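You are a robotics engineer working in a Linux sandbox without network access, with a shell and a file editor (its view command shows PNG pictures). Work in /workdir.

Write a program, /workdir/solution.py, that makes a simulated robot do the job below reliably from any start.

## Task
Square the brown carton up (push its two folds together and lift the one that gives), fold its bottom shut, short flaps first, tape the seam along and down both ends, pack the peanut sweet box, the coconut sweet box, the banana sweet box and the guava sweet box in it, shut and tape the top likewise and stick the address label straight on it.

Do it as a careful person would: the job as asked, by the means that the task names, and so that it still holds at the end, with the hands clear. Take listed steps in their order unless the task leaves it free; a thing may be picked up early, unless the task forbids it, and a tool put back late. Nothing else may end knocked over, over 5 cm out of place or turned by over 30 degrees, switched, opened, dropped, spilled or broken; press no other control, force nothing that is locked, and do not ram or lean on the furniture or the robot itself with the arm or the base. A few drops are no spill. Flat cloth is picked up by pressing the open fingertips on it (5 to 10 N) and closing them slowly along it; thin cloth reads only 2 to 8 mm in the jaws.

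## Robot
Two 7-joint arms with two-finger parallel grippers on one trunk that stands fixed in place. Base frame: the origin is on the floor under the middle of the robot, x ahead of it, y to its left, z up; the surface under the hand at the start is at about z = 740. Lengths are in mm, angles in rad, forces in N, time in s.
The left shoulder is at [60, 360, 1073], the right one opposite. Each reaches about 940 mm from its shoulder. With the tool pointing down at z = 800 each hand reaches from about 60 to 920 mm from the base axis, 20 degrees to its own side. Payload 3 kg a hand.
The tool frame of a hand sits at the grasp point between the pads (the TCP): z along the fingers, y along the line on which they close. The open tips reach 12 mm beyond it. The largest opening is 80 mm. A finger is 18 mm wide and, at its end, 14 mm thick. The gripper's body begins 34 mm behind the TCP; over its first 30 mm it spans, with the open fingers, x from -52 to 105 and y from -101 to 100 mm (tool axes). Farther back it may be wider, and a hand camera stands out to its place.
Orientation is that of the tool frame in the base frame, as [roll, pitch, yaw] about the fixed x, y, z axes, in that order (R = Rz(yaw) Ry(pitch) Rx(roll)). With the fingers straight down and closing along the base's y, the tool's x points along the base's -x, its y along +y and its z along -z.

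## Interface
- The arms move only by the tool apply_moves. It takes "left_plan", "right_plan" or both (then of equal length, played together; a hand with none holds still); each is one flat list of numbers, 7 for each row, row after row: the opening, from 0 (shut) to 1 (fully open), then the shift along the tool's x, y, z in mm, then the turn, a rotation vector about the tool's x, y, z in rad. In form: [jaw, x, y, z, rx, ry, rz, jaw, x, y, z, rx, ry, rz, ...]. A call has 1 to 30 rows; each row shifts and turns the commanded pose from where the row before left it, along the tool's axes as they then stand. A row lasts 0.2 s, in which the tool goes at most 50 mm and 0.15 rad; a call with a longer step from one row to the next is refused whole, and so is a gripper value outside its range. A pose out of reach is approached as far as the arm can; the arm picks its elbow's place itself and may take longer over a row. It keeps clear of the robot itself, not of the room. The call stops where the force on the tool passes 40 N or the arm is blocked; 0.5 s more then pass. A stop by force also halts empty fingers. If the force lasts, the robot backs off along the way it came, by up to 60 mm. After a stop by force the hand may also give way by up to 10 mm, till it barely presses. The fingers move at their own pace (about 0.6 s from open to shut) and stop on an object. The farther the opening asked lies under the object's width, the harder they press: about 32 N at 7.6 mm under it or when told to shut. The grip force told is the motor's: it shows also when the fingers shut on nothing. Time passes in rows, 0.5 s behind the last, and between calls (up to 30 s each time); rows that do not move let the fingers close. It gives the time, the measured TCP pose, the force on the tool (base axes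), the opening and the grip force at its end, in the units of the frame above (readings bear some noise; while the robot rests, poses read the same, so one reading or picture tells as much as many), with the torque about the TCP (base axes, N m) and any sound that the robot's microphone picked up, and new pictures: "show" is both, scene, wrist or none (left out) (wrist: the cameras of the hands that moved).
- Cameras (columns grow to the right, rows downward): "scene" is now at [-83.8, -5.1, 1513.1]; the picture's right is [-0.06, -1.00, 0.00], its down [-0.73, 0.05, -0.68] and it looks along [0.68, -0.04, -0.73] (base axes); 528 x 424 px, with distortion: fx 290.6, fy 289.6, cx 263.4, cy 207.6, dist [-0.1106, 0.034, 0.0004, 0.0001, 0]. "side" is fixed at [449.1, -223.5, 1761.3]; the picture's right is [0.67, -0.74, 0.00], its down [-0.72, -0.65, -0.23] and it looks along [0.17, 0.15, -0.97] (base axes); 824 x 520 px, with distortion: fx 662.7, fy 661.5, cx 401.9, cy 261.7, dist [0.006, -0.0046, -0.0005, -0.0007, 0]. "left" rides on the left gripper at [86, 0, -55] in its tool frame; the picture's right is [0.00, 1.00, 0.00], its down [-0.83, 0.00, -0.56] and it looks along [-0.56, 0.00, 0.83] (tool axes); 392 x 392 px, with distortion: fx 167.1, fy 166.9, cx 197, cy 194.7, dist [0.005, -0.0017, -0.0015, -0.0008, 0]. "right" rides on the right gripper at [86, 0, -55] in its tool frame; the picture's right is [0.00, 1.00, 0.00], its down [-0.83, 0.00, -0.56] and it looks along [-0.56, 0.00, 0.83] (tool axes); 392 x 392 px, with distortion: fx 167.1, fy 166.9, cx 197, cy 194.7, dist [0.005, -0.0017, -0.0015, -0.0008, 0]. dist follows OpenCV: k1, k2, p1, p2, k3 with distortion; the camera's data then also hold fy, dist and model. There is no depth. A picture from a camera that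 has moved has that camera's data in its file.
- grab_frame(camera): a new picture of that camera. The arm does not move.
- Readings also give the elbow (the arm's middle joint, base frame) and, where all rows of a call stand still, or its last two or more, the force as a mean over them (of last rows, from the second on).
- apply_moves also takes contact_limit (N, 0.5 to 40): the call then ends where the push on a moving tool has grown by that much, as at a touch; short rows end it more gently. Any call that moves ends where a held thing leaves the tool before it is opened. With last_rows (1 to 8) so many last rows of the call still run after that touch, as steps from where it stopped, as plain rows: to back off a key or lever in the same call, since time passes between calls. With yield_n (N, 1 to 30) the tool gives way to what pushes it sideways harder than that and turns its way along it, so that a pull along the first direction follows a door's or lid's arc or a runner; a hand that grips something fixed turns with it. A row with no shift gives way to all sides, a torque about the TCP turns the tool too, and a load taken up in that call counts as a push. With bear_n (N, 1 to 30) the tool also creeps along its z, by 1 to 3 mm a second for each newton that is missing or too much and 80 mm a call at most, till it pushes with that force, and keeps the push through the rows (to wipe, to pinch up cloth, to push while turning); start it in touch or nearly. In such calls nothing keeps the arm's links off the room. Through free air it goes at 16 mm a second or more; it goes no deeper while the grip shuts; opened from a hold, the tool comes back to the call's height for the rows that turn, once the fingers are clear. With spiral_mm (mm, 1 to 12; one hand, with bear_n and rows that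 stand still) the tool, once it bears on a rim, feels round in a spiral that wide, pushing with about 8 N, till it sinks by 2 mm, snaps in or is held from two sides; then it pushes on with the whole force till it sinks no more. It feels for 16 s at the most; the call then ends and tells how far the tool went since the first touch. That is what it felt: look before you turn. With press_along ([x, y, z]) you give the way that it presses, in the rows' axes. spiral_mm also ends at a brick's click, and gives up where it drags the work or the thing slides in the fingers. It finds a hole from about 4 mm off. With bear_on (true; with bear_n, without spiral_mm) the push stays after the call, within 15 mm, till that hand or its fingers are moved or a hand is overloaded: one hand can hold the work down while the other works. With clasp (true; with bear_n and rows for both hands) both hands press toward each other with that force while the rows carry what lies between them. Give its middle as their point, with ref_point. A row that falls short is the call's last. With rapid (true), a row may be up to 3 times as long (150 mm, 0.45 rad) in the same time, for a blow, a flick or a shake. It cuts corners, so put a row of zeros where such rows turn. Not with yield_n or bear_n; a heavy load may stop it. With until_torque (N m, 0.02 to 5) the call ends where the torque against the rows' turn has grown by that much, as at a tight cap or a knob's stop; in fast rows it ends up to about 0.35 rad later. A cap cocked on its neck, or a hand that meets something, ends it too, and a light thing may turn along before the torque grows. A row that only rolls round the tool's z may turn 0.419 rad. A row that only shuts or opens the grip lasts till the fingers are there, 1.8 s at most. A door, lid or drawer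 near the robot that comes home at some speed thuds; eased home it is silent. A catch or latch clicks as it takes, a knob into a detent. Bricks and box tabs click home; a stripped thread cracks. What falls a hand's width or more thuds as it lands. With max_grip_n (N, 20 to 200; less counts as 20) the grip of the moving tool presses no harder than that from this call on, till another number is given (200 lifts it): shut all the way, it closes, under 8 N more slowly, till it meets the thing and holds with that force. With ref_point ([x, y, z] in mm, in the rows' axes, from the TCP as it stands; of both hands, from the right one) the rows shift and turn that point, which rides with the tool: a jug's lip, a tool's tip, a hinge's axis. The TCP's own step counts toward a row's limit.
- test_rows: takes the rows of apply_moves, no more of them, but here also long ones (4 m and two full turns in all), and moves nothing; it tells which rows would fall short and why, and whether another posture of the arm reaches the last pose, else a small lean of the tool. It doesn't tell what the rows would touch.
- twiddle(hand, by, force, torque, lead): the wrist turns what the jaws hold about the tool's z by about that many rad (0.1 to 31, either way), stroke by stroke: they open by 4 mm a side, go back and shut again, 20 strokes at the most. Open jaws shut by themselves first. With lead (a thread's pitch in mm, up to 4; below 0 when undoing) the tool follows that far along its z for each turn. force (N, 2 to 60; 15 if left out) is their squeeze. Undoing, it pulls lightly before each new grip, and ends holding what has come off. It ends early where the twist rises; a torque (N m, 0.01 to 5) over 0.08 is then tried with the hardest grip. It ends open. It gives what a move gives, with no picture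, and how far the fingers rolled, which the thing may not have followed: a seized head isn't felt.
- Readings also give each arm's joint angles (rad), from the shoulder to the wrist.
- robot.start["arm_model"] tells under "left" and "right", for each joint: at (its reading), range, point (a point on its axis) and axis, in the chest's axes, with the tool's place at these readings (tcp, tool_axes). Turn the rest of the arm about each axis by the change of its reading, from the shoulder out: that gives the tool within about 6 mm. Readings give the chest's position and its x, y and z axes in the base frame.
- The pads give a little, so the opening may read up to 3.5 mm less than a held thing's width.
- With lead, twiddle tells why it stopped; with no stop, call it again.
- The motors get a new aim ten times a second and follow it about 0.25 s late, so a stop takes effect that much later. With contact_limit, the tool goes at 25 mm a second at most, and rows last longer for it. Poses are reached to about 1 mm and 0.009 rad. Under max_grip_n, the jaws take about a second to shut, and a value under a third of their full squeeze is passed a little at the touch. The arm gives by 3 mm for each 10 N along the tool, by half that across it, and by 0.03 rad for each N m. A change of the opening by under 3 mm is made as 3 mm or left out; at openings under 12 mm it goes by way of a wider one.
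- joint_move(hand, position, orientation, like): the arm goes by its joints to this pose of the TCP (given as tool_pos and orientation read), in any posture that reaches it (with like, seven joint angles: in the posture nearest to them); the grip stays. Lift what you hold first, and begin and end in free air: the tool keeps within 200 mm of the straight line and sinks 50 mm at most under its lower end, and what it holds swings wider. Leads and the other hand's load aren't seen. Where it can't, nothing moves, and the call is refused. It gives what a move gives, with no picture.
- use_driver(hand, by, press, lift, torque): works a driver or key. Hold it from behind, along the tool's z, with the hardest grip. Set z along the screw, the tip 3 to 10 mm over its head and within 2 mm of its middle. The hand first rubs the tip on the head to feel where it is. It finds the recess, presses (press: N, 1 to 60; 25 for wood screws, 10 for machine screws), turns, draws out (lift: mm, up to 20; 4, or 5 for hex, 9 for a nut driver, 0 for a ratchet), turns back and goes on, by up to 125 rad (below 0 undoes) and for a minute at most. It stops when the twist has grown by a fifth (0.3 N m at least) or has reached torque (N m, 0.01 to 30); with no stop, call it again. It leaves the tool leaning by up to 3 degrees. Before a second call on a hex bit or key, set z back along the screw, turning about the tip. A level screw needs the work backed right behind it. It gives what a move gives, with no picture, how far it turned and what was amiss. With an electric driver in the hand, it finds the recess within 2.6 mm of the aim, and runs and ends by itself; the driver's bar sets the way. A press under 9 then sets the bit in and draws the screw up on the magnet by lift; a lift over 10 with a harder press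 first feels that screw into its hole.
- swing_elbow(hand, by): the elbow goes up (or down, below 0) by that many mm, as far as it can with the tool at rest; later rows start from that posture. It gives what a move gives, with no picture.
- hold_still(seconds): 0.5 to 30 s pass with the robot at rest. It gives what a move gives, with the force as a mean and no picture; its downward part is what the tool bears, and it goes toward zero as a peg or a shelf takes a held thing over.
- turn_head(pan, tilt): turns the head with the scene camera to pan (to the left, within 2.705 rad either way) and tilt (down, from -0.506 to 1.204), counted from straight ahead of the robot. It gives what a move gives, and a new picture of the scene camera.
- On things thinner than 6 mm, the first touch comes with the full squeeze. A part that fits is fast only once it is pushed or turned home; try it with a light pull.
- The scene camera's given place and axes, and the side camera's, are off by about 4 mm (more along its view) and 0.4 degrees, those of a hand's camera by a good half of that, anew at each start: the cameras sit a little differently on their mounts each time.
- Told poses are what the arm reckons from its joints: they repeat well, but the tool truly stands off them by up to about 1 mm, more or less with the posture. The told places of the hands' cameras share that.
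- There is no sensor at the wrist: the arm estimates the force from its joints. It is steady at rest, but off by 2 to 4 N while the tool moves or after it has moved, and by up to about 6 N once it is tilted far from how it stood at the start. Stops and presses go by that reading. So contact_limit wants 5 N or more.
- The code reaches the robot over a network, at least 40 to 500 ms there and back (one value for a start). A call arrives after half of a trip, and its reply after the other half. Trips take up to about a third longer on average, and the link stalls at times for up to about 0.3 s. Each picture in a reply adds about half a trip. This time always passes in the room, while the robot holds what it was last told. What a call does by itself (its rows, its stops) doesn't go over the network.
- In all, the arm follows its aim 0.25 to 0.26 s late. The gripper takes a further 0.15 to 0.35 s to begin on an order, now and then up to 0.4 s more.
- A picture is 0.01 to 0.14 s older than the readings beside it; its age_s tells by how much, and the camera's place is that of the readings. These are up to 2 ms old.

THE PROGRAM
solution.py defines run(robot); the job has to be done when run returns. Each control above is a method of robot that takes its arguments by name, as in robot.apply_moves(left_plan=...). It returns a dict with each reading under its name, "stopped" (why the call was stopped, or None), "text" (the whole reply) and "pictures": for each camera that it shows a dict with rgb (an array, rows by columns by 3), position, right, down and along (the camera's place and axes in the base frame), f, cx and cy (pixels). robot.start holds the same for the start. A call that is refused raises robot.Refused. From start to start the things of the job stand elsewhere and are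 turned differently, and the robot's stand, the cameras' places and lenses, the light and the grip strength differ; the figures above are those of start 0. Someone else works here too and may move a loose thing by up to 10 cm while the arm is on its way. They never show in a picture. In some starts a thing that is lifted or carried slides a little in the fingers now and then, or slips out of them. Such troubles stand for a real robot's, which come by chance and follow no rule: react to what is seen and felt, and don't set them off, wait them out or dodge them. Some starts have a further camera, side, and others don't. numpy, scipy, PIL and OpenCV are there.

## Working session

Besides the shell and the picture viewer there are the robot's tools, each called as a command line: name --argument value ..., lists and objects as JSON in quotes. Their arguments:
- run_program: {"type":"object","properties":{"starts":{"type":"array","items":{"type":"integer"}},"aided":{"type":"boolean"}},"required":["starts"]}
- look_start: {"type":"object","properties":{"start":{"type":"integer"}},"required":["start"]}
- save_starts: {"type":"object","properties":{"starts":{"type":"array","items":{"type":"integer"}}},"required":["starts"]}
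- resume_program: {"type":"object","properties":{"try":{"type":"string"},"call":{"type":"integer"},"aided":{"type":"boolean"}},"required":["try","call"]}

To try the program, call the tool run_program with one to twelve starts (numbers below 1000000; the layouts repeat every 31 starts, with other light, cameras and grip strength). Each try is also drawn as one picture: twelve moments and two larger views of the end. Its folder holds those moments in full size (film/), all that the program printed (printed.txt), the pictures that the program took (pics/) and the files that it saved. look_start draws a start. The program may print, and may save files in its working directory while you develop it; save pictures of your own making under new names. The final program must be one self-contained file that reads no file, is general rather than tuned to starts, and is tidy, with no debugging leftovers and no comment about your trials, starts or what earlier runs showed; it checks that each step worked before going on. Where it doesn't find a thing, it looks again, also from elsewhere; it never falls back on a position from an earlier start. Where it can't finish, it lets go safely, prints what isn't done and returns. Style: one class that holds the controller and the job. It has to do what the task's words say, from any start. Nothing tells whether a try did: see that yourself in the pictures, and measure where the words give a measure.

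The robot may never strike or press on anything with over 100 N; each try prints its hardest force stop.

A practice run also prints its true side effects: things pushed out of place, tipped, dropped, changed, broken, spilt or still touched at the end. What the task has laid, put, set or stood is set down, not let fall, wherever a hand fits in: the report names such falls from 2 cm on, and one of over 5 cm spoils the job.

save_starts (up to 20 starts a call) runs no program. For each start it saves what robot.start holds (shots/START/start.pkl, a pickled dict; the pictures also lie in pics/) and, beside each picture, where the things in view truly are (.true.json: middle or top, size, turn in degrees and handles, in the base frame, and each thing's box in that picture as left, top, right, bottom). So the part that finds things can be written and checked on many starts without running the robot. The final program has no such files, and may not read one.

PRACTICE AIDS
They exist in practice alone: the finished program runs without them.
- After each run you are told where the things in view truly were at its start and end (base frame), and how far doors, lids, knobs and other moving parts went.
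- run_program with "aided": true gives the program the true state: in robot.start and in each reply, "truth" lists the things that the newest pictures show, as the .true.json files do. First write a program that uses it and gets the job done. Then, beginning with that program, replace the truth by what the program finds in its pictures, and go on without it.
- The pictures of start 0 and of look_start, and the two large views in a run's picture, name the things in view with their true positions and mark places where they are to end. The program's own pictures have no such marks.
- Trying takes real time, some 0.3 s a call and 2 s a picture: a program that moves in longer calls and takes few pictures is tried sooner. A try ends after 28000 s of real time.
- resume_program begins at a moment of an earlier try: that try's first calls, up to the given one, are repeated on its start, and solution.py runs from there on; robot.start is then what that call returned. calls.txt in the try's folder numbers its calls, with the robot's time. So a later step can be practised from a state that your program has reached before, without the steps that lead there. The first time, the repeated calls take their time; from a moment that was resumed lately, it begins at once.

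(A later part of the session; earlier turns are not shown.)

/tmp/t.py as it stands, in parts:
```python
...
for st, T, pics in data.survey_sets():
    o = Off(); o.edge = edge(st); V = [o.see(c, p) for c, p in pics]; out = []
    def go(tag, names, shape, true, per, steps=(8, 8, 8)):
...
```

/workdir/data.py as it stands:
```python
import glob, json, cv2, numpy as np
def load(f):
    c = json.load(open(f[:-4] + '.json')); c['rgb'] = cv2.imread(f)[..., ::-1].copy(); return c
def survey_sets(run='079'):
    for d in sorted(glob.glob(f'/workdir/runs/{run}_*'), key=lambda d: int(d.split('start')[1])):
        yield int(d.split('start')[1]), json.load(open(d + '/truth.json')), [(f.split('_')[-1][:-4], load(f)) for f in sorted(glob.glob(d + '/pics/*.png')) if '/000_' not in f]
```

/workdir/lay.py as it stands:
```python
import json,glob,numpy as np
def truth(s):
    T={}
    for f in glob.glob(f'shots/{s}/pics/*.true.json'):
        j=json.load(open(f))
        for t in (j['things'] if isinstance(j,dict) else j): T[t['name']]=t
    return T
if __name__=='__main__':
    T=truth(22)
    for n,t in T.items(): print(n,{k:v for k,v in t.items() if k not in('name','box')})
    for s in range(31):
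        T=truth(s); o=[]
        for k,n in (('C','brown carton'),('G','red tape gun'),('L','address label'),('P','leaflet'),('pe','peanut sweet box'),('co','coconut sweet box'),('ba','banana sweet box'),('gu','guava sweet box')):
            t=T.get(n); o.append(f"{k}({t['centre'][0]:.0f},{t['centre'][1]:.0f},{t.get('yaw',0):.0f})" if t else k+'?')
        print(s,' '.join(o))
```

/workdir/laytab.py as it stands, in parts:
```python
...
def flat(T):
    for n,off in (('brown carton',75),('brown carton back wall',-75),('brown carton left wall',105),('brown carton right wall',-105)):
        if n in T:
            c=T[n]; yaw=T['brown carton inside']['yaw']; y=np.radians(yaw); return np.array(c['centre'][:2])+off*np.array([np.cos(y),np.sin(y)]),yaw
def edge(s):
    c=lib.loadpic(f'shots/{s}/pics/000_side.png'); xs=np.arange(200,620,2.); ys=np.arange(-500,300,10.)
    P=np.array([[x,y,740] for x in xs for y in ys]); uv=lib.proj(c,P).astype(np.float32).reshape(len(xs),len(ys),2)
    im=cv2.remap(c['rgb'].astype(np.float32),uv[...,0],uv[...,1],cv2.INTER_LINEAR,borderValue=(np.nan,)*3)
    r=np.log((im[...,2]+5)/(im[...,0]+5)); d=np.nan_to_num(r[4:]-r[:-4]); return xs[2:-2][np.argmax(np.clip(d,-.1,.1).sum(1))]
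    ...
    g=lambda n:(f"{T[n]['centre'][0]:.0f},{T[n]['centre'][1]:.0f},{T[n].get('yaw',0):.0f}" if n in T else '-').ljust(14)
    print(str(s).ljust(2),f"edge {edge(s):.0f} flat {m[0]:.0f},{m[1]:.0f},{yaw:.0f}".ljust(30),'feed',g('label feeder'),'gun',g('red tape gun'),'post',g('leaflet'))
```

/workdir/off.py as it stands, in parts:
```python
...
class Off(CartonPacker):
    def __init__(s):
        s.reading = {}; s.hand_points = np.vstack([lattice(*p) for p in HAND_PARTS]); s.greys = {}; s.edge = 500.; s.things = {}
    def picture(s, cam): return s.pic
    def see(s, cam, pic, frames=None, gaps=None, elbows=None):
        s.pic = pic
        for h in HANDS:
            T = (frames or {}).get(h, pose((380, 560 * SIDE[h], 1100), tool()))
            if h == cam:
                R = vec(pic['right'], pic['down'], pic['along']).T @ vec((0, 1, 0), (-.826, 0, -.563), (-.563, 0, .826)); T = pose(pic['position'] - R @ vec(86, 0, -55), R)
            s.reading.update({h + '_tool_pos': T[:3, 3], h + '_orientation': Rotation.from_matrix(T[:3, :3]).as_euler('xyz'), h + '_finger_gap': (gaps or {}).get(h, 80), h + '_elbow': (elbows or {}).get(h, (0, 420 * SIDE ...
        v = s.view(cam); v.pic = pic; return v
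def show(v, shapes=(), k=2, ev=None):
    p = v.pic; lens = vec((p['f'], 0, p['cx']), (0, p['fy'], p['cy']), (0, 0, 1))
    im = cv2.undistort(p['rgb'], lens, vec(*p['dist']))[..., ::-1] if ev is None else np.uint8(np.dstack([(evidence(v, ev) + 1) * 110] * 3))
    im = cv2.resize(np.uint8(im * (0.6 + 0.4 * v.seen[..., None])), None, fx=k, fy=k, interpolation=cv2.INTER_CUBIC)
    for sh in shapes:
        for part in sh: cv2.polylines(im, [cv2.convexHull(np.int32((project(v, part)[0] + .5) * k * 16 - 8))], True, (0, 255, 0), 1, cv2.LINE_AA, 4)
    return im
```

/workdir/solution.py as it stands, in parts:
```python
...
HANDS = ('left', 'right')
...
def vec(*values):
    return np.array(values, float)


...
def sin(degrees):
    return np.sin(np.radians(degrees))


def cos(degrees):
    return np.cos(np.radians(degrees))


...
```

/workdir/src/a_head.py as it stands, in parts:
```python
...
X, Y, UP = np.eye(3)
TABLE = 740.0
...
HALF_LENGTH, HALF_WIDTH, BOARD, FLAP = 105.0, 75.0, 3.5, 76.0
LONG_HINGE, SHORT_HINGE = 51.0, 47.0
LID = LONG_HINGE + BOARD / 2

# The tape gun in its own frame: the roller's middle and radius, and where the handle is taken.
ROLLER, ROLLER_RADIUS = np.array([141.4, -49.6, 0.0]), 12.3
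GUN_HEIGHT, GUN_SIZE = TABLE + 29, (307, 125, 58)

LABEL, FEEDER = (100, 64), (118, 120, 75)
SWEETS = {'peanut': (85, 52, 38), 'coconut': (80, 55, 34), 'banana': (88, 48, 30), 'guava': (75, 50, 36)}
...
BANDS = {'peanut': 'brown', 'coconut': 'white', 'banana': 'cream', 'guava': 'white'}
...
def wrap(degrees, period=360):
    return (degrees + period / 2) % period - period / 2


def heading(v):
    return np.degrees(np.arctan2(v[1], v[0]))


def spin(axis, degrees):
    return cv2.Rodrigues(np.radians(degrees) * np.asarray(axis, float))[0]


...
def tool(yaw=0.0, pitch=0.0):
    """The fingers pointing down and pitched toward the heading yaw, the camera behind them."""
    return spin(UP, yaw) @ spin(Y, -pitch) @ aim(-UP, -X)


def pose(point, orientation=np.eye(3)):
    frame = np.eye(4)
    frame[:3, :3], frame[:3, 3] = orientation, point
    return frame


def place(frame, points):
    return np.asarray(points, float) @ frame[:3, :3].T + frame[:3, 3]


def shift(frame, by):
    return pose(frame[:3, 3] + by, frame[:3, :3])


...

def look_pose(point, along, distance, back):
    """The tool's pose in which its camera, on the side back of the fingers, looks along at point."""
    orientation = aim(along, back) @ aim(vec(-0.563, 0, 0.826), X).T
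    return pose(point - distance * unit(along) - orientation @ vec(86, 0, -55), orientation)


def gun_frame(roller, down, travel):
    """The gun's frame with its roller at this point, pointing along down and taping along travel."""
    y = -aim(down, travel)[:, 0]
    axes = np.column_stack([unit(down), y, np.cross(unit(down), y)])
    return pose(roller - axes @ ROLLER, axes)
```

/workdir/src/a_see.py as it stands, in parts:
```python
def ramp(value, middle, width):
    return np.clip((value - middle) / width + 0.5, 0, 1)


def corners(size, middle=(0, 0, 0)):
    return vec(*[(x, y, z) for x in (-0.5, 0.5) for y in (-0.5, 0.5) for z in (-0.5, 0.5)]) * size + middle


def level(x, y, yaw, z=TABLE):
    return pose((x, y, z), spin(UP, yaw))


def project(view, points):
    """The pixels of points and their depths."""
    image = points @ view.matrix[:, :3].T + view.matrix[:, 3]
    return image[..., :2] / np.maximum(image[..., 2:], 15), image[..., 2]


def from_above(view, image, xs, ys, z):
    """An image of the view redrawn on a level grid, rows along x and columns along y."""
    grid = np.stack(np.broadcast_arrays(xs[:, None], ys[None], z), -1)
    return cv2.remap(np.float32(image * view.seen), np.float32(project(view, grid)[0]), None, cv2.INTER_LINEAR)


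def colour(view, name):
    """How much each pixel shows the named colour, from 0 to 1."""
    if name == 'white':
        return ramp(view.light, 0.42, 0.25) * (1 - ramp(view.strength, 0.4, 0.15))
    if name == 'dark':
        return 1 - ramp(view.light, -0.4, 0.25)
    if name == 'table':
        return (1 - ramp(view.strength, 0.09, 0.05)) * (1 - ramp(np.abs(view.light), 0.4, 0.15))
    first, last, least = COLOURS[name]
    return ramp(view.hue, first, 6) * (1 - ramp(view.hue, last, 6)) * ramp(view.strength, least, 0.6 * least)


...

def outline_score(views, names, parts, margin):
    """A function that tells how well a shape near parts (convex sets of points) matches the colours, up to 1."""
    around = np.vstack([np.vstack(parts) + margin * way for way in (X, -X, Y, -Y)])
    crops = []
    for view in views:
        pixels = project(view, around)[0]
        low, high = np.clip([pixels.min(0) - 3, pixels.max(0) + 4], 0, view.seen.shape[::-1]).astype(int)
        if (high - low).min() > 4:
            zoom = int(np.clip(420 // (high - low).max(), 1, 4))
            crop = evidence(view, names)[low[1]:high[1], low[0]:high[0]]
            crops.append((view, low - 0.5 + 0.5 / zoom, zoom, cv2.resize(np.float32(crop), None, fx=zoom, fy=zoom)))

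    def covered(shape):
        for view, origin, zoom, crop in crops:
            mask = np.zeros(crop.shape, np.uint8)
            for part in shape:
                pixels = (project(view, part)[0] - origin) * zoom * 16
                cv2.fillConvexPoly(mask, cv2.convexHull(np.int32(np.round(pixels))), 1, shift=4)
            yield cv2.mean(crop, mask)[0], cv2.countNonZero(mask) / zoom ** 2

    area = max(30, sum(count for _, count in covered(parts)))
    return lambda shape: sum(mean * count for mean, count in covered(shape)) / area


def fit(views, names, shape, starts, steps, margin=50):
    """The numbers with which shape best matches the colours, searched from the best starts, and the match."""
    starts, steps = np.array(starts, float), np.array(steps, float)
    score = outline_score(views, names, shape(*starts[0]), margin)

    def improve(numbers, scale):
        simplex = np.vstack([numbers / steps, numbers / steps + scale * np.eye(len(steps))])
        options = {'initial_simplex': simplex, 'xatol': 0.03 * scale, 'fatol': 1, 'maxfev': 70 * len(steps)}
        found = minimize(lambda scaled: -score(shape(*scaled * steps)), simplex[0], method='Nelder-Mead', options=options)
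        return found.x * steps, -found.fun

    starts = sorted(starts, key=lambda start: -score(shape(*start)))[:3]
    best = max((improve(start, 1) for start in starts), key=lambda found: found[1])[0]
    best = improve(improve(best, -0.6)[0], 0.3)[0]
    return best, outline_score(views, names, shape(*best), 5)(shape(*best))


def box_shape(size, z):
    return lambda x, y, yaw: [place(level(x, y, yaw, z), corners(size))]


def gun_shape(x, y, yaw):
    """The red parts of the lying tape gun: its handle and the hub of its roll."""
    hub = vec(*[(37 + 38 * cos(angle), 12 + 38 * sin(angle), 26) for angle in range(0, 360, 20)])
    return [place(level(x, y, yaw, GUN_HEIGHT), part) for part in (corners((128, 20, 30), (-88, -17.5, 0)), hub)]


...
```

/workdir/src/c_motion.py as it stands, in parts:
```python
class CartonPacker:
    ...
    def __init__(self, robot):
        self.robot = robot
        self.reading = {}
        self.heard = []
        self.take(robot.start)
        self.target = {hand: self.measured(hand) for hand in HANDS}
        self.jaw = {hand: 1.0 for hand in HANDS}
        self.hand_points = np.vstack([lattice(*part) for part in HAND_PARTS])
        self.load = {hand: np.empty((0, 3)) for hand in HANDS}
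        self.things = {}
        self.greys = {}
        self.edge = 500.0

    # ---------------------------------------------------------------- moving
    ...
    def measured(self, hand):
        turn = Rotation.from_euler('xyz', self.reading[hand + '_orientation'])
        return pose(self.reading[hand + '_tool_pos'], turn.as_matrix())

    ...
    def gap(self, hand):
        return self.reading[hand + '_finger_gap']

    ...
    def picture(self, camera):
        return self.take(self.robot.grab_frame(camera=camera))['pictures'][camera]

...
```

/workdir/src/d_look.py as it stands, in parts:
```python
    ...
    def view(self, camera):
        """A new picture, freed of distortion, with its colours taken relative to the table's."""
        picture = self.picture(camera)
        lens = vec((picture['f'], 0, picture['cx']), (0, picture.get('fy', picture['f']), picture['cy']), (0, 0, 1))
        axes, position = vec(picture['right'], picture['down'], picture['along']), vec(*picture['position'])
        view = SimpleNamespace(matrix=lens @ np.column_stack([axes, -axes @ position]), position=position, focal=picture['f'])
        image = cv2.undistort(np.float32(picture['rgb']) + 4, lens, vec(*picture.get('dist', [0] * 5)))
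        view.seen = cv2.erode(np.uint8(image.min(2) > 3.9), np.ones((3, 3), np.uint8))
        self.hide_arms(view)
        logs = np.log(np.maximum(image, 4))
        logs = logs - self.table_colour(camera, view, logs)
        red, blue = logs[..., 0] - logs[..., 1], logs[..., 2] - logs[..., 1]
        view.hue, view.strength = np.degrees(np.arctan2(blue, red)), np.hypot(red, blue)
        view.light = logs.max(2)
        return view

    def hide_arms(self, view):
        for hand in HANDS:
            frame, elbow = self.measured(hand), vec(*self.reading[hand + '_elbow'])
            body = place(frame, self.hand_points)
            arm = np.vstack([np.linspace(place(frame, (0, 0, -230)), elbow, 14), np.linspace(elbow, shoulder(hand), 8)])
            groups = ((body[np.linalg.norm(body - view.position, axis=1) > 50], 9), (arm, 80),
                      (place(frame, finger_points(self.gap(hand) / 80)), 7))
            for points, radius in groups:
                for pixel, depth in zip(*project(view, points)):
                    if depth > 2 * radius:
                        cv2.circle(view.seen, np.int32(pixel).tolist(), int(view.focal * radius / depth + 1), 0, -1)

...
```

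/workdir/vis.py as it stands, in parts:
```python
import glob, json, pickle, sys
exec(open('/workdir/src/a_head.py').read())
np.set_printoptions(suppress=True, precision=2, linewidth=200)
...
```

View /workdir/v/m.png

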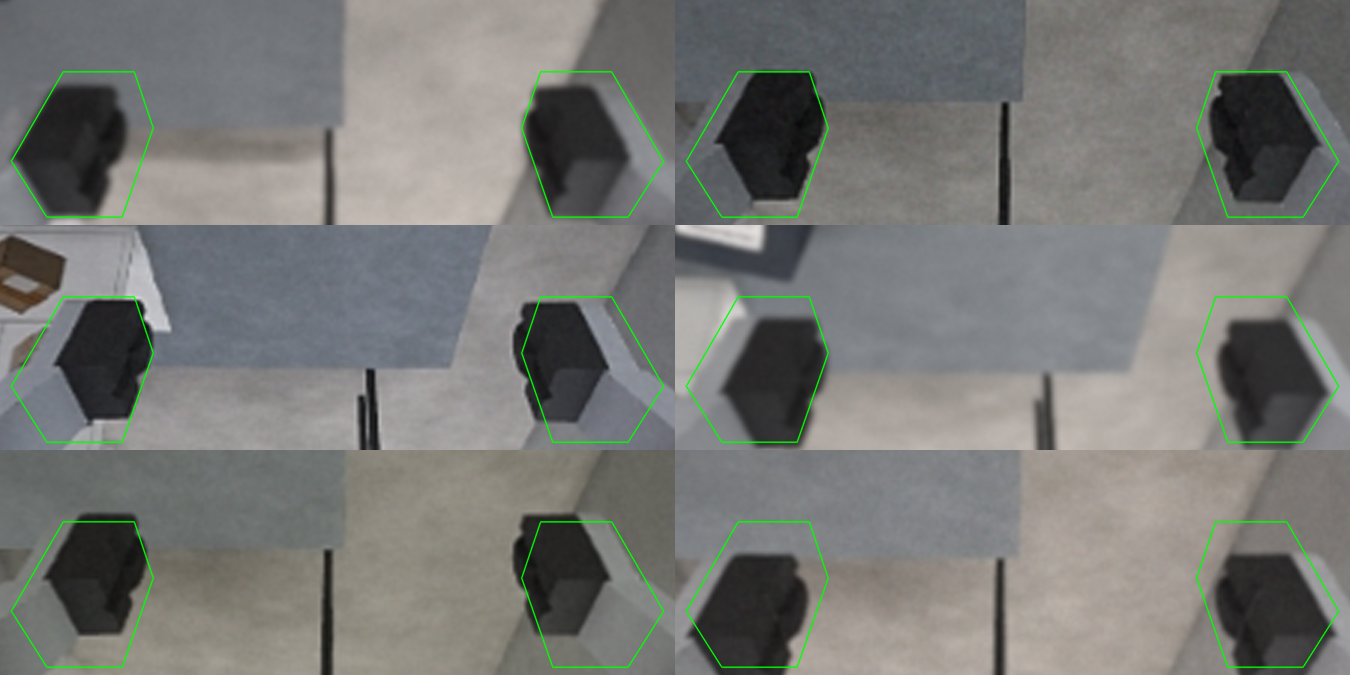

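```bash
cd /workdir && python3 - <<'EOF'
s = open('src/d_look.py').read()
s = s.replace("""vec(*picture['position'])
""", """vec(*picture['position'])
        if camera in HANDS:
            position += self.measured(camera)[:3, :3] @ self.mounts[camera]
""")
s = s.replace("    def hide_arms", '''    def calibrate(self, hand):
        """Learns from the black pads of the open fingers how the hand's camera sits on its mount."""
        view, frame = self.view(hand), self.measured(hand)
        pads = [corners((17, 10, 19), (0, side * (self.gap(hand) / 2 + 4.7), 2)) for side in (-1, 1)]
        view.seen = np.ones_like(view.seen)
        view.seen[int(project(view, place(frame, (9, 0, 0)))[0][1]):] = 0
        offset, match = fit([view], ['black'], lambda *by: [place(frame, pad - by) for pad in pads], [(0, 0, 0)], (2, 2, 2), 15)
        self.dbg = offset, match, view, [place(frame, pad - offset) for pad in pads]
        if np.abs(offset).max() < 9:
            self.mounts[hand] += offset

    def hide_arms''')
open('src/d_look.py', 'w').write(s)
s = open('src/a_see.py').read()
s = s.replace("""    if name == 'dark':
        return 1 - ramp(view.light, -0.4, 0.25)""", """    if name in ('dark', 'black'):
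        return 1 - ramp(view.light, -0.4 if name == 'dark' else -0.6, 0.25)""")
open('src/a_see.py', 'w').write(s)
s = open('src/c_motion.py').read()
s = s.replace("        self.greys = {}\n", "        self.greys = {}\n        self.mounts = {hand: np.zeros(3) for hand in HANDS}\n")
open('src/c_motion.py', 'w').write(s)
EOF
sed -i "s/s.things = {}$/s.things = {}; s.mounts = {h: np.zeros(3) for h in HANDS}/" off.py
cat > /tmp/t2.py <<'EOF'
exec(open('off.py').read()); from laytab import flat, edge
A=[];ims=[]
for st,T,pics in data.survey_sets():
    for h in HANDS:
        r=[]
        for c,p in pics:
            if c==h:
                o=Off(); o.edge=edge(st); o.see(c,p); o.calibrate(h); r.append([*o.dbg[0],o.dbg[1]])
        A+=r; print(st,h,np.round(r,1).ravel()) if st<14 else 0
    v=o.dbg[2]; v.pic=o.pic; ims.append(show(v,[o.dbg[3]],k=3)[215*3:290*3,85*3:310*3])
print(np.round(np.mean(A,0),2),np.std(A,0), np.std(np.diff(np.reshape(A,(-1,2,4)),axis=1),0))
cv2.imwrite('v/m.png',np.vstack([np.hstack(ims[i:i+2]) for i in(0,2)]))
EOF
python3 /tmp/t2.py
```

```text
1 left [-2.3  2.6  5.8  0.2 -2.   2.5  5.5  0.1]
1 right [ 3.1 -0.5 -1.6  0.3  3.  -0.4 -1.8  0.2]
5 left [-2.8 -0.9  2.4  0.3 -2.6 -0.8  2.6  0.3]
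5 right [2.8 3.  0.1 0.2 2.7 3.1 0.1 0.2]
6 left [ 3.8  1.1 -2.3  0.3  3.6  1.1 -2.4  0.3]
6 right [1.1 1.2 6.3 0.1 1.4 1.4 6.7 0.1]
9 left [ 0.8 -2.   5.4  0.1  0.7 -1.9  5.2  0.1]
9 right [ 0.3 -1.3 -0.8  0.3  0.5 -1.2 -0.9  0.3]
13 left [ 0.1  1.7 -2.4  0.4  0.1  1.7 -2.2  0.3]
13 right [-1.8  0.8  2.3  0.2 -1.9  0.9  2.5  0.2]
[0.89 0.42 1.6  0.21] [2.08  1.445 3.    0.078] [[0.634 0.448 0.648 0.016]]
```

View /workdir/v/m.png

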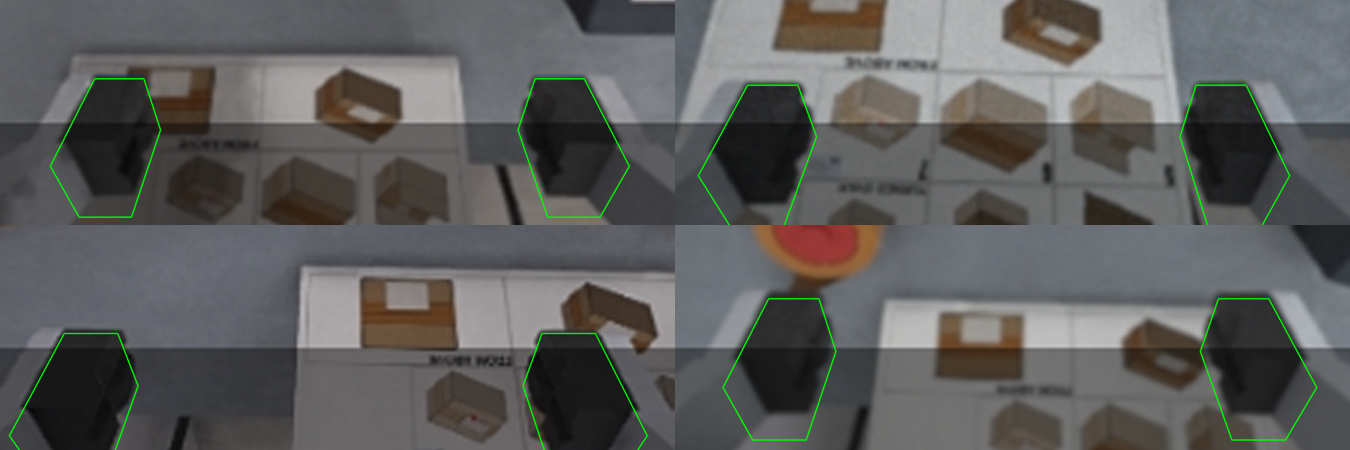

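```bash
cd /workdir && sed -i 's/corners((17, 10, 19), (0, side \* (self.gap(hand) \/ 2 + 4.7), 2))/corners((17, 8.5, 19), (0, side * (self.gap(hand) \/ 2 + 3.8), 2.5))/; s/place(frame, (9, 0, 0)))/place(frame, (9, 0, -9)))/' src/d_look.py && python3 /tmp/t2.py | tail -4 && sed -i 's/V = \[o.see(c, p) for c, p in pics\]; out = \[\]/[(o.see(c, p), o.calibrate(c)) for c, p in pics[1:3]]; V = [o.see(c, p) for c, p in pics]; out = []/' /tmp/t.py && python3 /tmp/t.py | tail -7
```

```text
9 right [-1.9 -1.3  0.8  0.5 -1.9 -1.2  0.7  0.5]
13 left [-2.1  1.6 -2.3  0.6 -2.4  1.7 -1.1  0.5]
13 right [-4.2  0.8  4.8  0.5 -4.3  0.9  5.   0.4]
[-1.63  0.45  3.63  0.43] [2.134 1.384 3.196 0.072] [[0.23  0.092 0.319 0.053]]
pe 10 [ 0.32 -0.54 -0.03  0.82  0.04] [1.6  2.59 0.75 0.04 0.  ]
co 10 [ 0.11 -0.38 -0.3   0.88  0.04] [1.   1.71 0.26 0.09 0.  ]
ba 10 [ 0.12 -0.45 -0.29  0.91  0.04] [1.19 2.12 0.29 0.04 0.  ]
gu 10 [-0.62 -1.06 -0.12  0.94  0.04] [1.7  1.52 0.64 0.02 0.  ]
la 12 [-1.35 -0.38 -0.17  0.8   0.04] [1.19 2.35 0.3  0.08 0.  ]
gun 9 [ 0.33  0.53 -0.48  0.76  0.07] [1.15 1.58 0.31 0.01 0.01]
flat 7 [ 0.58  0.2  -0.5   0.94  0.04] [1.57 1.42 0.28 0.01 0.  ]
```

```bash
cd /workdir && cat > /tmp/t3.py <<'EOF'
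exec(open('off.py').read()); from laytab import flat, edge
A=[]
for st in range(31):
    for h in HANDS:
        o=Off(); o.edge=edge(st); o.see(h,data.load(f'shots/{st}/pics/000_{h}.png')); o.calibrate(h); A.append([*o.dbg[0],o.dbg[1]])
A=np.array(A); print(np.round(np.median(A,0),2), np.round(A.mean(0),2),A.std(0),A.min(0),A.max(0))
EOF
python3 /tmp/t3.py; sed -i 's/self.gap(hand) \/ 2 + 3.8), 2.5))/self.gap(hand) \/ 2 + 3.8), 2.5)) + (1.5, 0, -2.5)/' src/d_look.py;  python3 /tmp/t3.py; python3 /tmp/t.py | tail -7
```

```text
[-1.99  0.39  3.99  0.46] [-1.77  0.4   3.88  0.45] [1.992 1.271 2.784 0.053] [-6.96  -2.364 -1.531  0.305] [ 2.748  3.962 10.861  0.603]
[-0.42  0.45  1.35  0.46] [-0.25  0.39  1.34  0.45] [1.979 1.269 2.776 0.053] [-5.553 -2.258 -4.008  0.315] [3.991 4.106 8.45  0.607]
pe 10 [-0.19 -0.69 -0.35  0.83  0.05] [1.3  1.95 0.76 0.03 0.01]
co 10 [-0.91 -0.38 -0.06  0.89  0.05] [0.9  1.48 0.53 0.09 0.01]
ba 10 [-0.57 -0.89 -0.05  0.93  0.05] [1.37 1.57 0.58 0.03 0.  ]
gu 10 [-1.21 -1.13 -0.13  0.95  0.04] [0.86 1.56 0.5  0.02 0.  ]
la 12 [-1.4  -0.47 -0.14  0.82  0.04] [1.04 1.37 0.33 0.08 0.  ]
gun 9 [-0.21 -0.14 -0.43  0.78  0.08] [1.21 1.   0.3  0.01 0.  ]
flat 7 [-1.19 -0.03 -0.61  0.96  0.03] [1.8  0.74 0.31 0.   0.  ]
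```

```bash
cd /workdir && sed -i "s/(picture\['f'\], 0, picture\['cx'\]), (0, picture.get('fy', picture\['f'\]), picture\['cy'\])/(picture['f'], 0, picture['cx'] - 0.5), (0, picture['fy'], picture['cy'] - 0.5)/; s/+ (1.5, 0, -2.5)/+ (1.5, 0, -3.2)/" src/d_look.py;  python3 /tmp/t3.py; python3 /tmp/t.py | tail -7
```

```text
[-0.17  0.19  0.83  0.46] [-0.05  0.14  0.9   0.45] [1.988 1.275 2.708 0.052] [-5.273 -2.581 -4.483  0.319] [4.226 3.683 7.733 0.594]
pe 10 [ 0.43 -0.36 -0.05  0.84  0.04] [1.2  2.02 0.77 0.03 0.  ]
co 10 [-0.26  0.37 -0.05  0.9   0.04] [0.88 1.38 0.56 0.09 0.  ]
ba 10 [ 0.45 -0.35 -0.03  0.93  0.04] [1.6  1.58 0.46 0.03 0.  ]
gu 10 [-0.09 -0.26 -0.21  0.95  0.04] [0.94 1.46 0.64 0.02 0.  ]
la 12 [-0.19  0.34 -0.06  0.83  0.04] [0.87 1.17 0.33 0.08 0.01]
gun 9 [ 0.59  0.3  -0.41  0.79  0.07] [1.14 0.85 0.19 0.01 0.01]
flat 7 [-0.7   0.36 -0.45  0.97  0.03] [1.66 0.71 0.24 0.   0.  ]
```

```bash
cd /workdir
python3 - <<'EOF'
s = open('src/a_head.py').read()
i = s.index('def look_pose'); j = s.index('def gun_frame')
s = s[:i] + '''def look_pose(point, yaw, lean, distance):
    """The tool's pose in which its camera sees point, clear of the fingers, along a line that leans toward yaw."""
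    orientation = tool(yaw, lean - 12)
    return pose(point - distance * tool(yaw, lean)[:, 2] - orientation @ vec(86, 0, -55), orientation)


''' + s[j:]
open('src/a_head.py', 'w').write(s)
s = open('src/d_look.py').read()
s = s.replace("        self.dbg = offset, match, view, [place(frame, pad - offset) for pad in pads]\n", "").replace("np.abs(offset).max() < 9", "match > 0.2 and np.abs(offset).max() < 11")
s += '''
    def find_surroundings(self, view):
        """Finds the table's front and left edges and the foot of the poster."""
        def step(profile):
            return np.argmax(np.convolve(profile, [1] * 10 + [-1] * 10, 'valid')) + 10

        table = colour(view, 'table')
        xs, ys = np.arange(160, 680, 4.0), np.arange(-300, 300, 8.0)
        self.edge = xs[step(from_above(view, table, xs, ys, TABLE - 25).mean(1))]
        xs, ys = self.edge + np.arange(40, 400, 8.0), np.arange(720, 200, -4.0)
        self.left_edge = ys[step(from_above(view, table, xs, ys, TABLE).mean(0))]
        xs, ys = self.edge + np.arange(350, 700, 4.0), np.arange(-500, -120, 8.0)
        white = from_above(view, colour(view, 'white'), xs, ys, TABLE).mean(1)
        foot = xs[np.argmax(white > 0.2)] if white.max() > 0.2 else xs[-1]
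        board = pose((foot - 10, -280, TABLE), spin(Y, 24))
        self.things['poster'] = (shift(board, board[:3, :3] @ (40, 0, 150)), (80, 680, 310))

    def brightest(self, views, name, z, size):
        """The place on the table with the most of a thing's colour."""
        xs, ys = np.arange(self.edge, self.things['poster'][0][0, 3] - 60, 5.0), np.arange(-850, 560, 5.0)

        def share(view, shade):
            return cv2.GaussianBlur(from_above(view, colour(view, shade), xs, ys, z), None, size / 15)

        if name == 'label':
            heat = np.max([np.minimum(share(view, 'white'), share(view, 'dark')) for view in views], 0)
        else:
            heat = np.max([share(view, name) for view in views], 0)
        row, column = np.unravel_index(heat.argmax(), heat.shape)
        return xs[row], ys[column]

    def recognise(self, name, views):
        """Looks for a thing that lies on the table; notes its place and tells whether it was there."""
        if name in SWEETS:
            size = SWEETS[name]
            z, colours, shape, yaws = TABLE + size[2], [name, BANDS[name]], box_shape(size, TABLE + size[2] / 2), range(0, 180, 30)
            x, y = self.brightest(views, name, z, 70)
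        elif name == 'feeder':
            z, colours, shape, yaws = TABLE + FEEDER[2], ['white'], box_shape((*LABEL, 0), TABLE + FEEDER[2]), (-30, 0, 30)
            x, y = self.brightest(views, 'label', z, 100)
        elif name == 'gun':
            z, colours, shape, yaws = GUN_HEIGHT, ['gun'], gun_shape, range(0, 360, 15)
            x, y = self.brightest(views, 'gun', z + 15, 120)
        else:
            z, colours, shape, yaws = TABLE + 5, ['card'], box_shape(FLAT, TABLE + 5), range(0, 180, 15)
            x, y = self.brightest(views, 'card', z, 300)
        starts = [(*(vec(x, y, 0) - (name == 'gun') * spin(UP, yaw) @ (25, 8, 0))[:2], yaw) for yaw in yaws]
        (x, y, yaw), match = fit(views, colours, shape, starts, (8, 8, 8), 2.5 * np.ptp(np.vstack(shape(0, 0, 0))[:, 0]) ** 0.8)
        self.match = match
        if match < 0.45:
            return False
        if name in SWEETS:
            self.things[name] = (level(x, y, yaw, TABLE + size[2] / 2), size)
        elif name == 'feeder':
            self.label = level(x, y, wrap(yaw, 180), z)
            self.things['label'] = (self.label, (*LABEL, 2))
            self.things['feeder'] = (self.label @ pose((33, 0, -FEEDER[2] / 2)), FEEDER)
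        elif name == 'gun':
            self.gun = level(x, y, yaw, z)
            self.things.update({part: (self.gun @ pose(middle), size) for part, (middle, size) in GUN_PARTS.items()})
        else:
            self.flat = max((level(x, y, yaw + turn) for turn in (0, 180)), key=lambda frame: self.slot_depth(views, frame))
        return True

    @staticmethod
    def slot_depth(views, flat):
        """How dark the flat carton is where the slots beside its upper short panel should be."""
        slots = vec(*[[(x, side * y, 11) for side in (-1, 1) for y in range(60, 120, 4)] for x in range(-40, -19, 2)])
        pixels = [np.float32(project(view, place(flat, slots))[0]) for view in views]
        return -sum(cv2.remap(view.light, at, None, cv2.INTER_LINEAR).mean(1).min() for view, at in zip(views, pixels))
'''
open('src/d_look.py', 'w').write(s)
s = open('src/a_head.py').read()
s = s.replace("GUN_HEIGHT, GUN_SIZE = TABLE + 29, (307, 125, 58)", "GUN_HEIGHT = TABLE + 29\nGUN_PARTS = {'gun': ((70, -30, 0), (168, 66, 58)), 'roll': ((37, 12, 0), (104, 104, 58)), 'handle': ((-85, -17.5, 0), (136, 24, 36))}")
s = s.replace("LID = LONG_HINGE + BOARD / 2\n", "LID = LONG_HINGE + BOARD / 2\nFLAT = (360, 250, 8)\n")
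open('src/a_head.py', 'w').write(s)
EOF
cat > /tmp/t4.py <<'EOF'
exec(open('off.py').read()); from laytab import flat, edge
from lay import truth
sets=[(st,T,pics[0][1]) for st,T,pics in data.survey_sets()]
for st, T, p in sets:
    o = Off(); v = o.see('scene', p); o.find_surroundings(v); v = o.see('scene', p); o.find_surroundings(v); out = []
    P=o.things['poster'][0][0,3]-97+10
    for n in ('flat','gun','feeder',*SWEETS):
        ok=o.recognise(n,[v]); m=o.match
        if not ok: out.append(f'{n} FAIL {m:.2f}'); continue
        F={'flat':getattr(o,'flat',0),'gun':getattr(o,'gun',0)}.get(n) if n in('flat','gun') else o.things[n][0]
        if n=='flat': c,yaw=flat(T)
        else: t=T[{'gun':'red tape gun','feeder':'label feeder'}.get(n,n+' sweet box')]; c,yaw=t['centre'][:2],t['yaw']+90*(n=='feeder')
        out.append(f"{n[:2]} {np.linalg.norm(F[:2,3]-c):.0f} {wrap(heading(F[:3,0])-yaw,180 if n in SWEETS else 360):.0f} {m:.2f}")
    print(st,o.edge-edge(st),o.left_edge,round(P-T['leaflet']['centre'][0]+96) if 'leaflet' in T else round(P-o.edge),' | '.join(out))
EOF
python3 /tmp/t4.py
```

```text
1 -16.0 332.0 515 fl 10 1 0.88 | gun FAIL 0.12 | fe 20 -0 0.86 | pe 13 -3 0.64 | co 13 4 0.70 | ba 12 2 0.90 | gu 17 -1 0.86
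5 10.0 340.0 15 fl 10 0 0.92 | gun FAIL 0.24 | fe 10 -1 0.88 | pe 10 5 0.68 | co 12 -1 0.86 | ba 14 1 0.76 | gu 11 -1 0.90
6 -10.0 480.0 439 fl 8 0 0.90 | gun FAIL -0.07 | fe 8 0 0.91 | pe 7 8 0.63 | co 8 -0 0.85 | ba 7 0 0.82 | gu 7 2 0.88
9 -6.0 492.0 515 fl 4 1 0.94 | gun FAIL 0.09 | fe 2 -1 0.83 | pe 5 1 0.72 | co 4 -2 0.86 | ba 4 2 0.90 | gu 4 -1 0.91
13 10.0 348.0 2 fl 8 1 0.95 | gun FAIL 0.21 | fe 8 -0 0.90 | pe 6 0 0.79 | co 9 1 0.84 | ba 7 1 0.87 | gu 6 1 0.91
16 4.0 328.0 25 fl 12 -0 0.96 | gun FAIL 0.17 | fe 13 -1 0.89 | pe 11 -3 0.73 | co 13 3 0.75 | ba 14 0 0.82 | gu 14 0 0.89
20 -4.0 336.0 8 fl 5 -0 0.91 | gun FAIL 0.18 | fe 7 -2 0.86 | pe 4 -5 0.68 | co 4 -4 0.77 | ba 4 1 0.83 | gu 5 2 0.89
21 -10.0 380.0 15 fl 10 -1 0.96 | gun FAIL 0.22 | fe 11 -1 0.82 | pe 11 1 0.64 | co 6 -1 0.67 | ba 9 1 0.89 | gu 8 1 0.90
24 -8.0 492.0 20 fl 2 -0 0.97 | gun FAIL 0.23 | fe 0 0 0.87 | pe 4 -4 0.66 | co 5 0 0.91 | ba 3 1 0.91 | gu 1 -1 0.90
26 18.0 392.0 13 fl 11 2 0.84 | gun FAIL 0.10 | fe 7 0 0.84 | pe 9 0 0.71 | co 9 6 0.69 | ba 10 0 0.87 | gu 9 1 0.86
28 2.0 540.0 519 fl 2 1 0.93 | gun FAIL 0.08 | fe 3 1 0.85 | pe 3 6 0.71 | co 1 4 0.80 | ba 1 0 0.78 | gu 3 -4 0.89
30 6.0 404.0 19 fl 13 2 0.94 | gun FAIL 0.13 | fe 14 1 0.88 | pe 18 -2 0.80 | co 15 0 0.86 | ba 15 -1 0.85 | gu 16 -1 0.89
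```

```bash
cd /workdir && cat > /tmp/t5.py <<'EOF'
exec(open('off.py').read())
ims=[]
for st,T,pics in list(data.survey_sets())[:4]:
    o = Off(); v = o.see('scene', pics[0][1]); t=T['red tape gun']; sh=gun_shape(*t['centre'][:2],t['yaw']); u,w=np.int32(project(v,vec(*t['centre']))[0])
    c=lambda im:im[(w-30)*4:(w+35)*4,(u-35)*4:(u+45)*4]
    ims.append(np.vstack([c(show(v,[sh],4)),c(show(v,[],4,['gun']))]))
cv2.imwrite('v/m.png',np.hstack(ims))
EOF
python3 /tmp/t5.py
```

```text
(no output)
```

View /workdir/v/m.png

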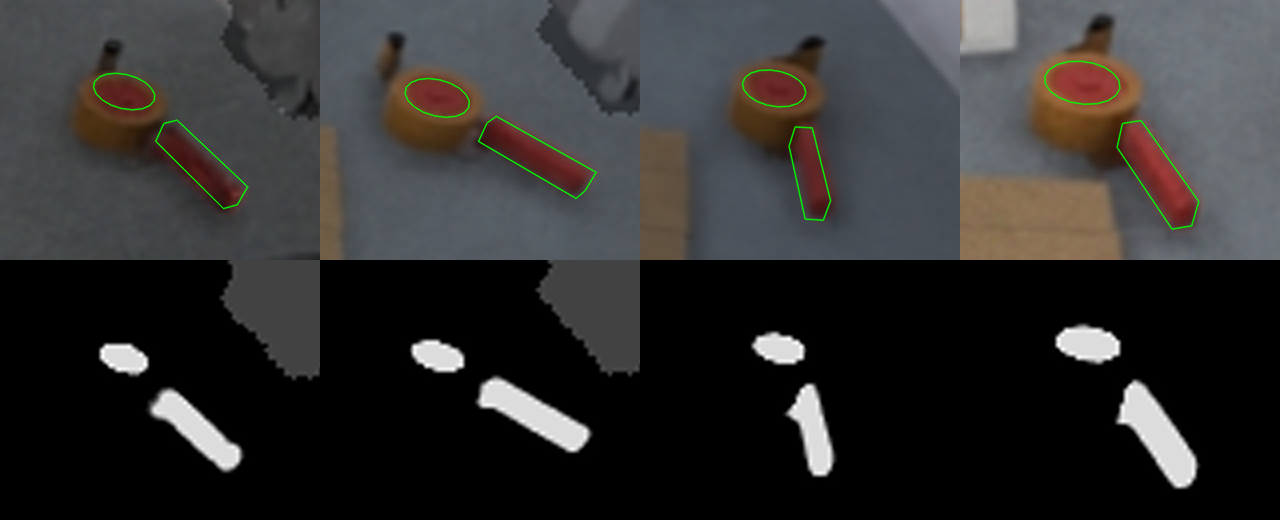

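```bash
cd /workdir && python3 - <<'EOF'
s = open('src/a_see.py').read()
s = s.replace('''def outline_score(views, names, parts, margin):
    """A function that tells how well a shape near parts (convex sets of points) matches the colours, up to 1."""
    around = np.vstack([np.vstack(parts) + margin * way for way in (X, -X, Y, -Y)])''', '''def outline_score(views, names, shapes, margin):
    """A function that tells how well a shape (convex sets of points) near these shapes matches the colours, up to 1."""
    around = np.vstack([part + margin * way for shape in shapes for part in shape for way in (X, -X, Y, -Y)])''')
s = s.replace("covered(parts)))", "covered(shapes[0])))")
s = s.replace("outline_score(views, names, shape(*starts[0]), margin)", "outline_score(views, names, [shape(*start) for start in starts], margin)").replace("names, shape(*best), 5)", "names, [shape(*best)], 5)").replace("margin=50", "margin=35")
open('src/a_see.py', 'w').write(s)
s = open('src/d_look.py').read()
s = s.replace("""        starts = [(*(vec(x, y, 0) - (name == 'gun') * spin(UP, yaw) @ (25, 8, 0))[:2], yaw) for yaw in yaws]
        (x, y, yaw), match = fit(views, colours, shape, starts, (8, 8, 8), 2.5 * np.ptp(np.vstack(shape(0, 0, 0))[:, 0]) ** 0.8)
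""", """        spots = [(35, 12, 0), (-45, -15, 0), (-85, -17, 0)] if name == 'gun' else [(0, 0, 0)]
        starts = [(*(vec(x, y, 0) - spin(UP, yaw) @ spot)[:2], yaw) for yaw in yaws for spot in spots]
        (x, y, yaw), match = fit(views, colours, shape, starts, (8, 8, 8))
""").replace("foot - 10", "foot - 25")
open('src/d_look.py', 'w').write(s)
EOF
cat > /tmp/t6.py <<'EOF'
exec(open('off.py').read()); from laytab import edge
R=[]
for st,T,pics in data.survey_sets():
    o=Off(); o.edge=edge(st); o.see(*pics[2]); o.calibrate('right'); V=[o.see(*pics[i]) for i in(2,4)]; t=T['red tape gun']
    def shape(x,y,yaw,r,hy,w,x0,x1):
        hub = vec(*[(37 + r * cos(a), 12 + r * sin(a), 26) for a in range(0, 360, 20)])
        return [place(level(x, y, yaw, GUN_HEIGHT), p) for p in (corners((x1-x0, w, 26), ((x0+x1)/2, hy, 0)), hub)]
    b,m=fit(V,['gun'],shape,[(*t['centre'][:2],t['yaw'],37,-17.5,20,-152,-24)],(3,3,2,2,2,2,4,4)); b[:3]-=(*t['centre'][:2],t['yaw']); R.append([*b,m])
print(np.round(np.median(R,0),2),np.std(R,0))
EOF
python3 /tmp/t6.py; python3 /tmp/t4.py | cut -c1-70
```

```text
[  -1.56   -1.08    0.07   34.82  -15.71   19.89 -149.67  -22.42    0.92] [1.046 0.929 0.349 0.498 0.783 0.519 1.611 1.996 0.032]
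1 -16.0 332.0 500 fl 11 1 0.88 | gu 15 1 0.50 | fe 20 -0 0.86 | pe 13 
5 10.0 340.0 0 fl 10 0 0.92 | gu 5 -1 0.60 | fe 10 -1 0.88 | pe 10 5 0
6 -10.0 480.0 424 fl 8 1 0.90 | gu 9 -0 0.53 | fe 8 0 0.91 | pe 7 8 0.
9 -6.0 492.0 500 fl 3 0 0.94 | gu 3 -2 0.63 | fe 2 -1 0.83 | pe 5 1 0.
13 10.0 348.0 -13 fl 8 1 0.95 | gu 11 0 0.63 | fe 8 -0 0.90 | pe 6 0 0
16 4.0 328.0 10 fl 14 -0 0.96 | gu 16 -1 0.66 | fe 13 -1 0.89 | pe 11 
20 -4.0 336.0 -7 fl 6 -0 0.91 | gu 2 -1 0.61 | fe 7 -2 0.86 | pe 4 -5 
21 -10.0 380.0 0 fl 11 -1 0.96 | gu 12 -1 0.71 | fe 11 -1 0.82 | pe 11
24 -8.0 492.0 5 fl 2 -1 0.97 | gu 6 -1 0.76 | fe 0 0 0.87 | pe 4 -4 0.
26 18.0 392.0 -2 fl 11 2 0.84 | gu 14 -0 0.65 | fe 7 0 0.84 | pe 9 0 0
28 2.0 540.0 504 fl 2 1 0.93 | gu 4 -0 0.60 | fe 3 1 0.85 | pe 3 6 0.7
30 6.0 404.0 4 fl 14 1 0.95 | gu 15 -0 0.65 | fe 14 1 0.88 | pe 18 -2 
```

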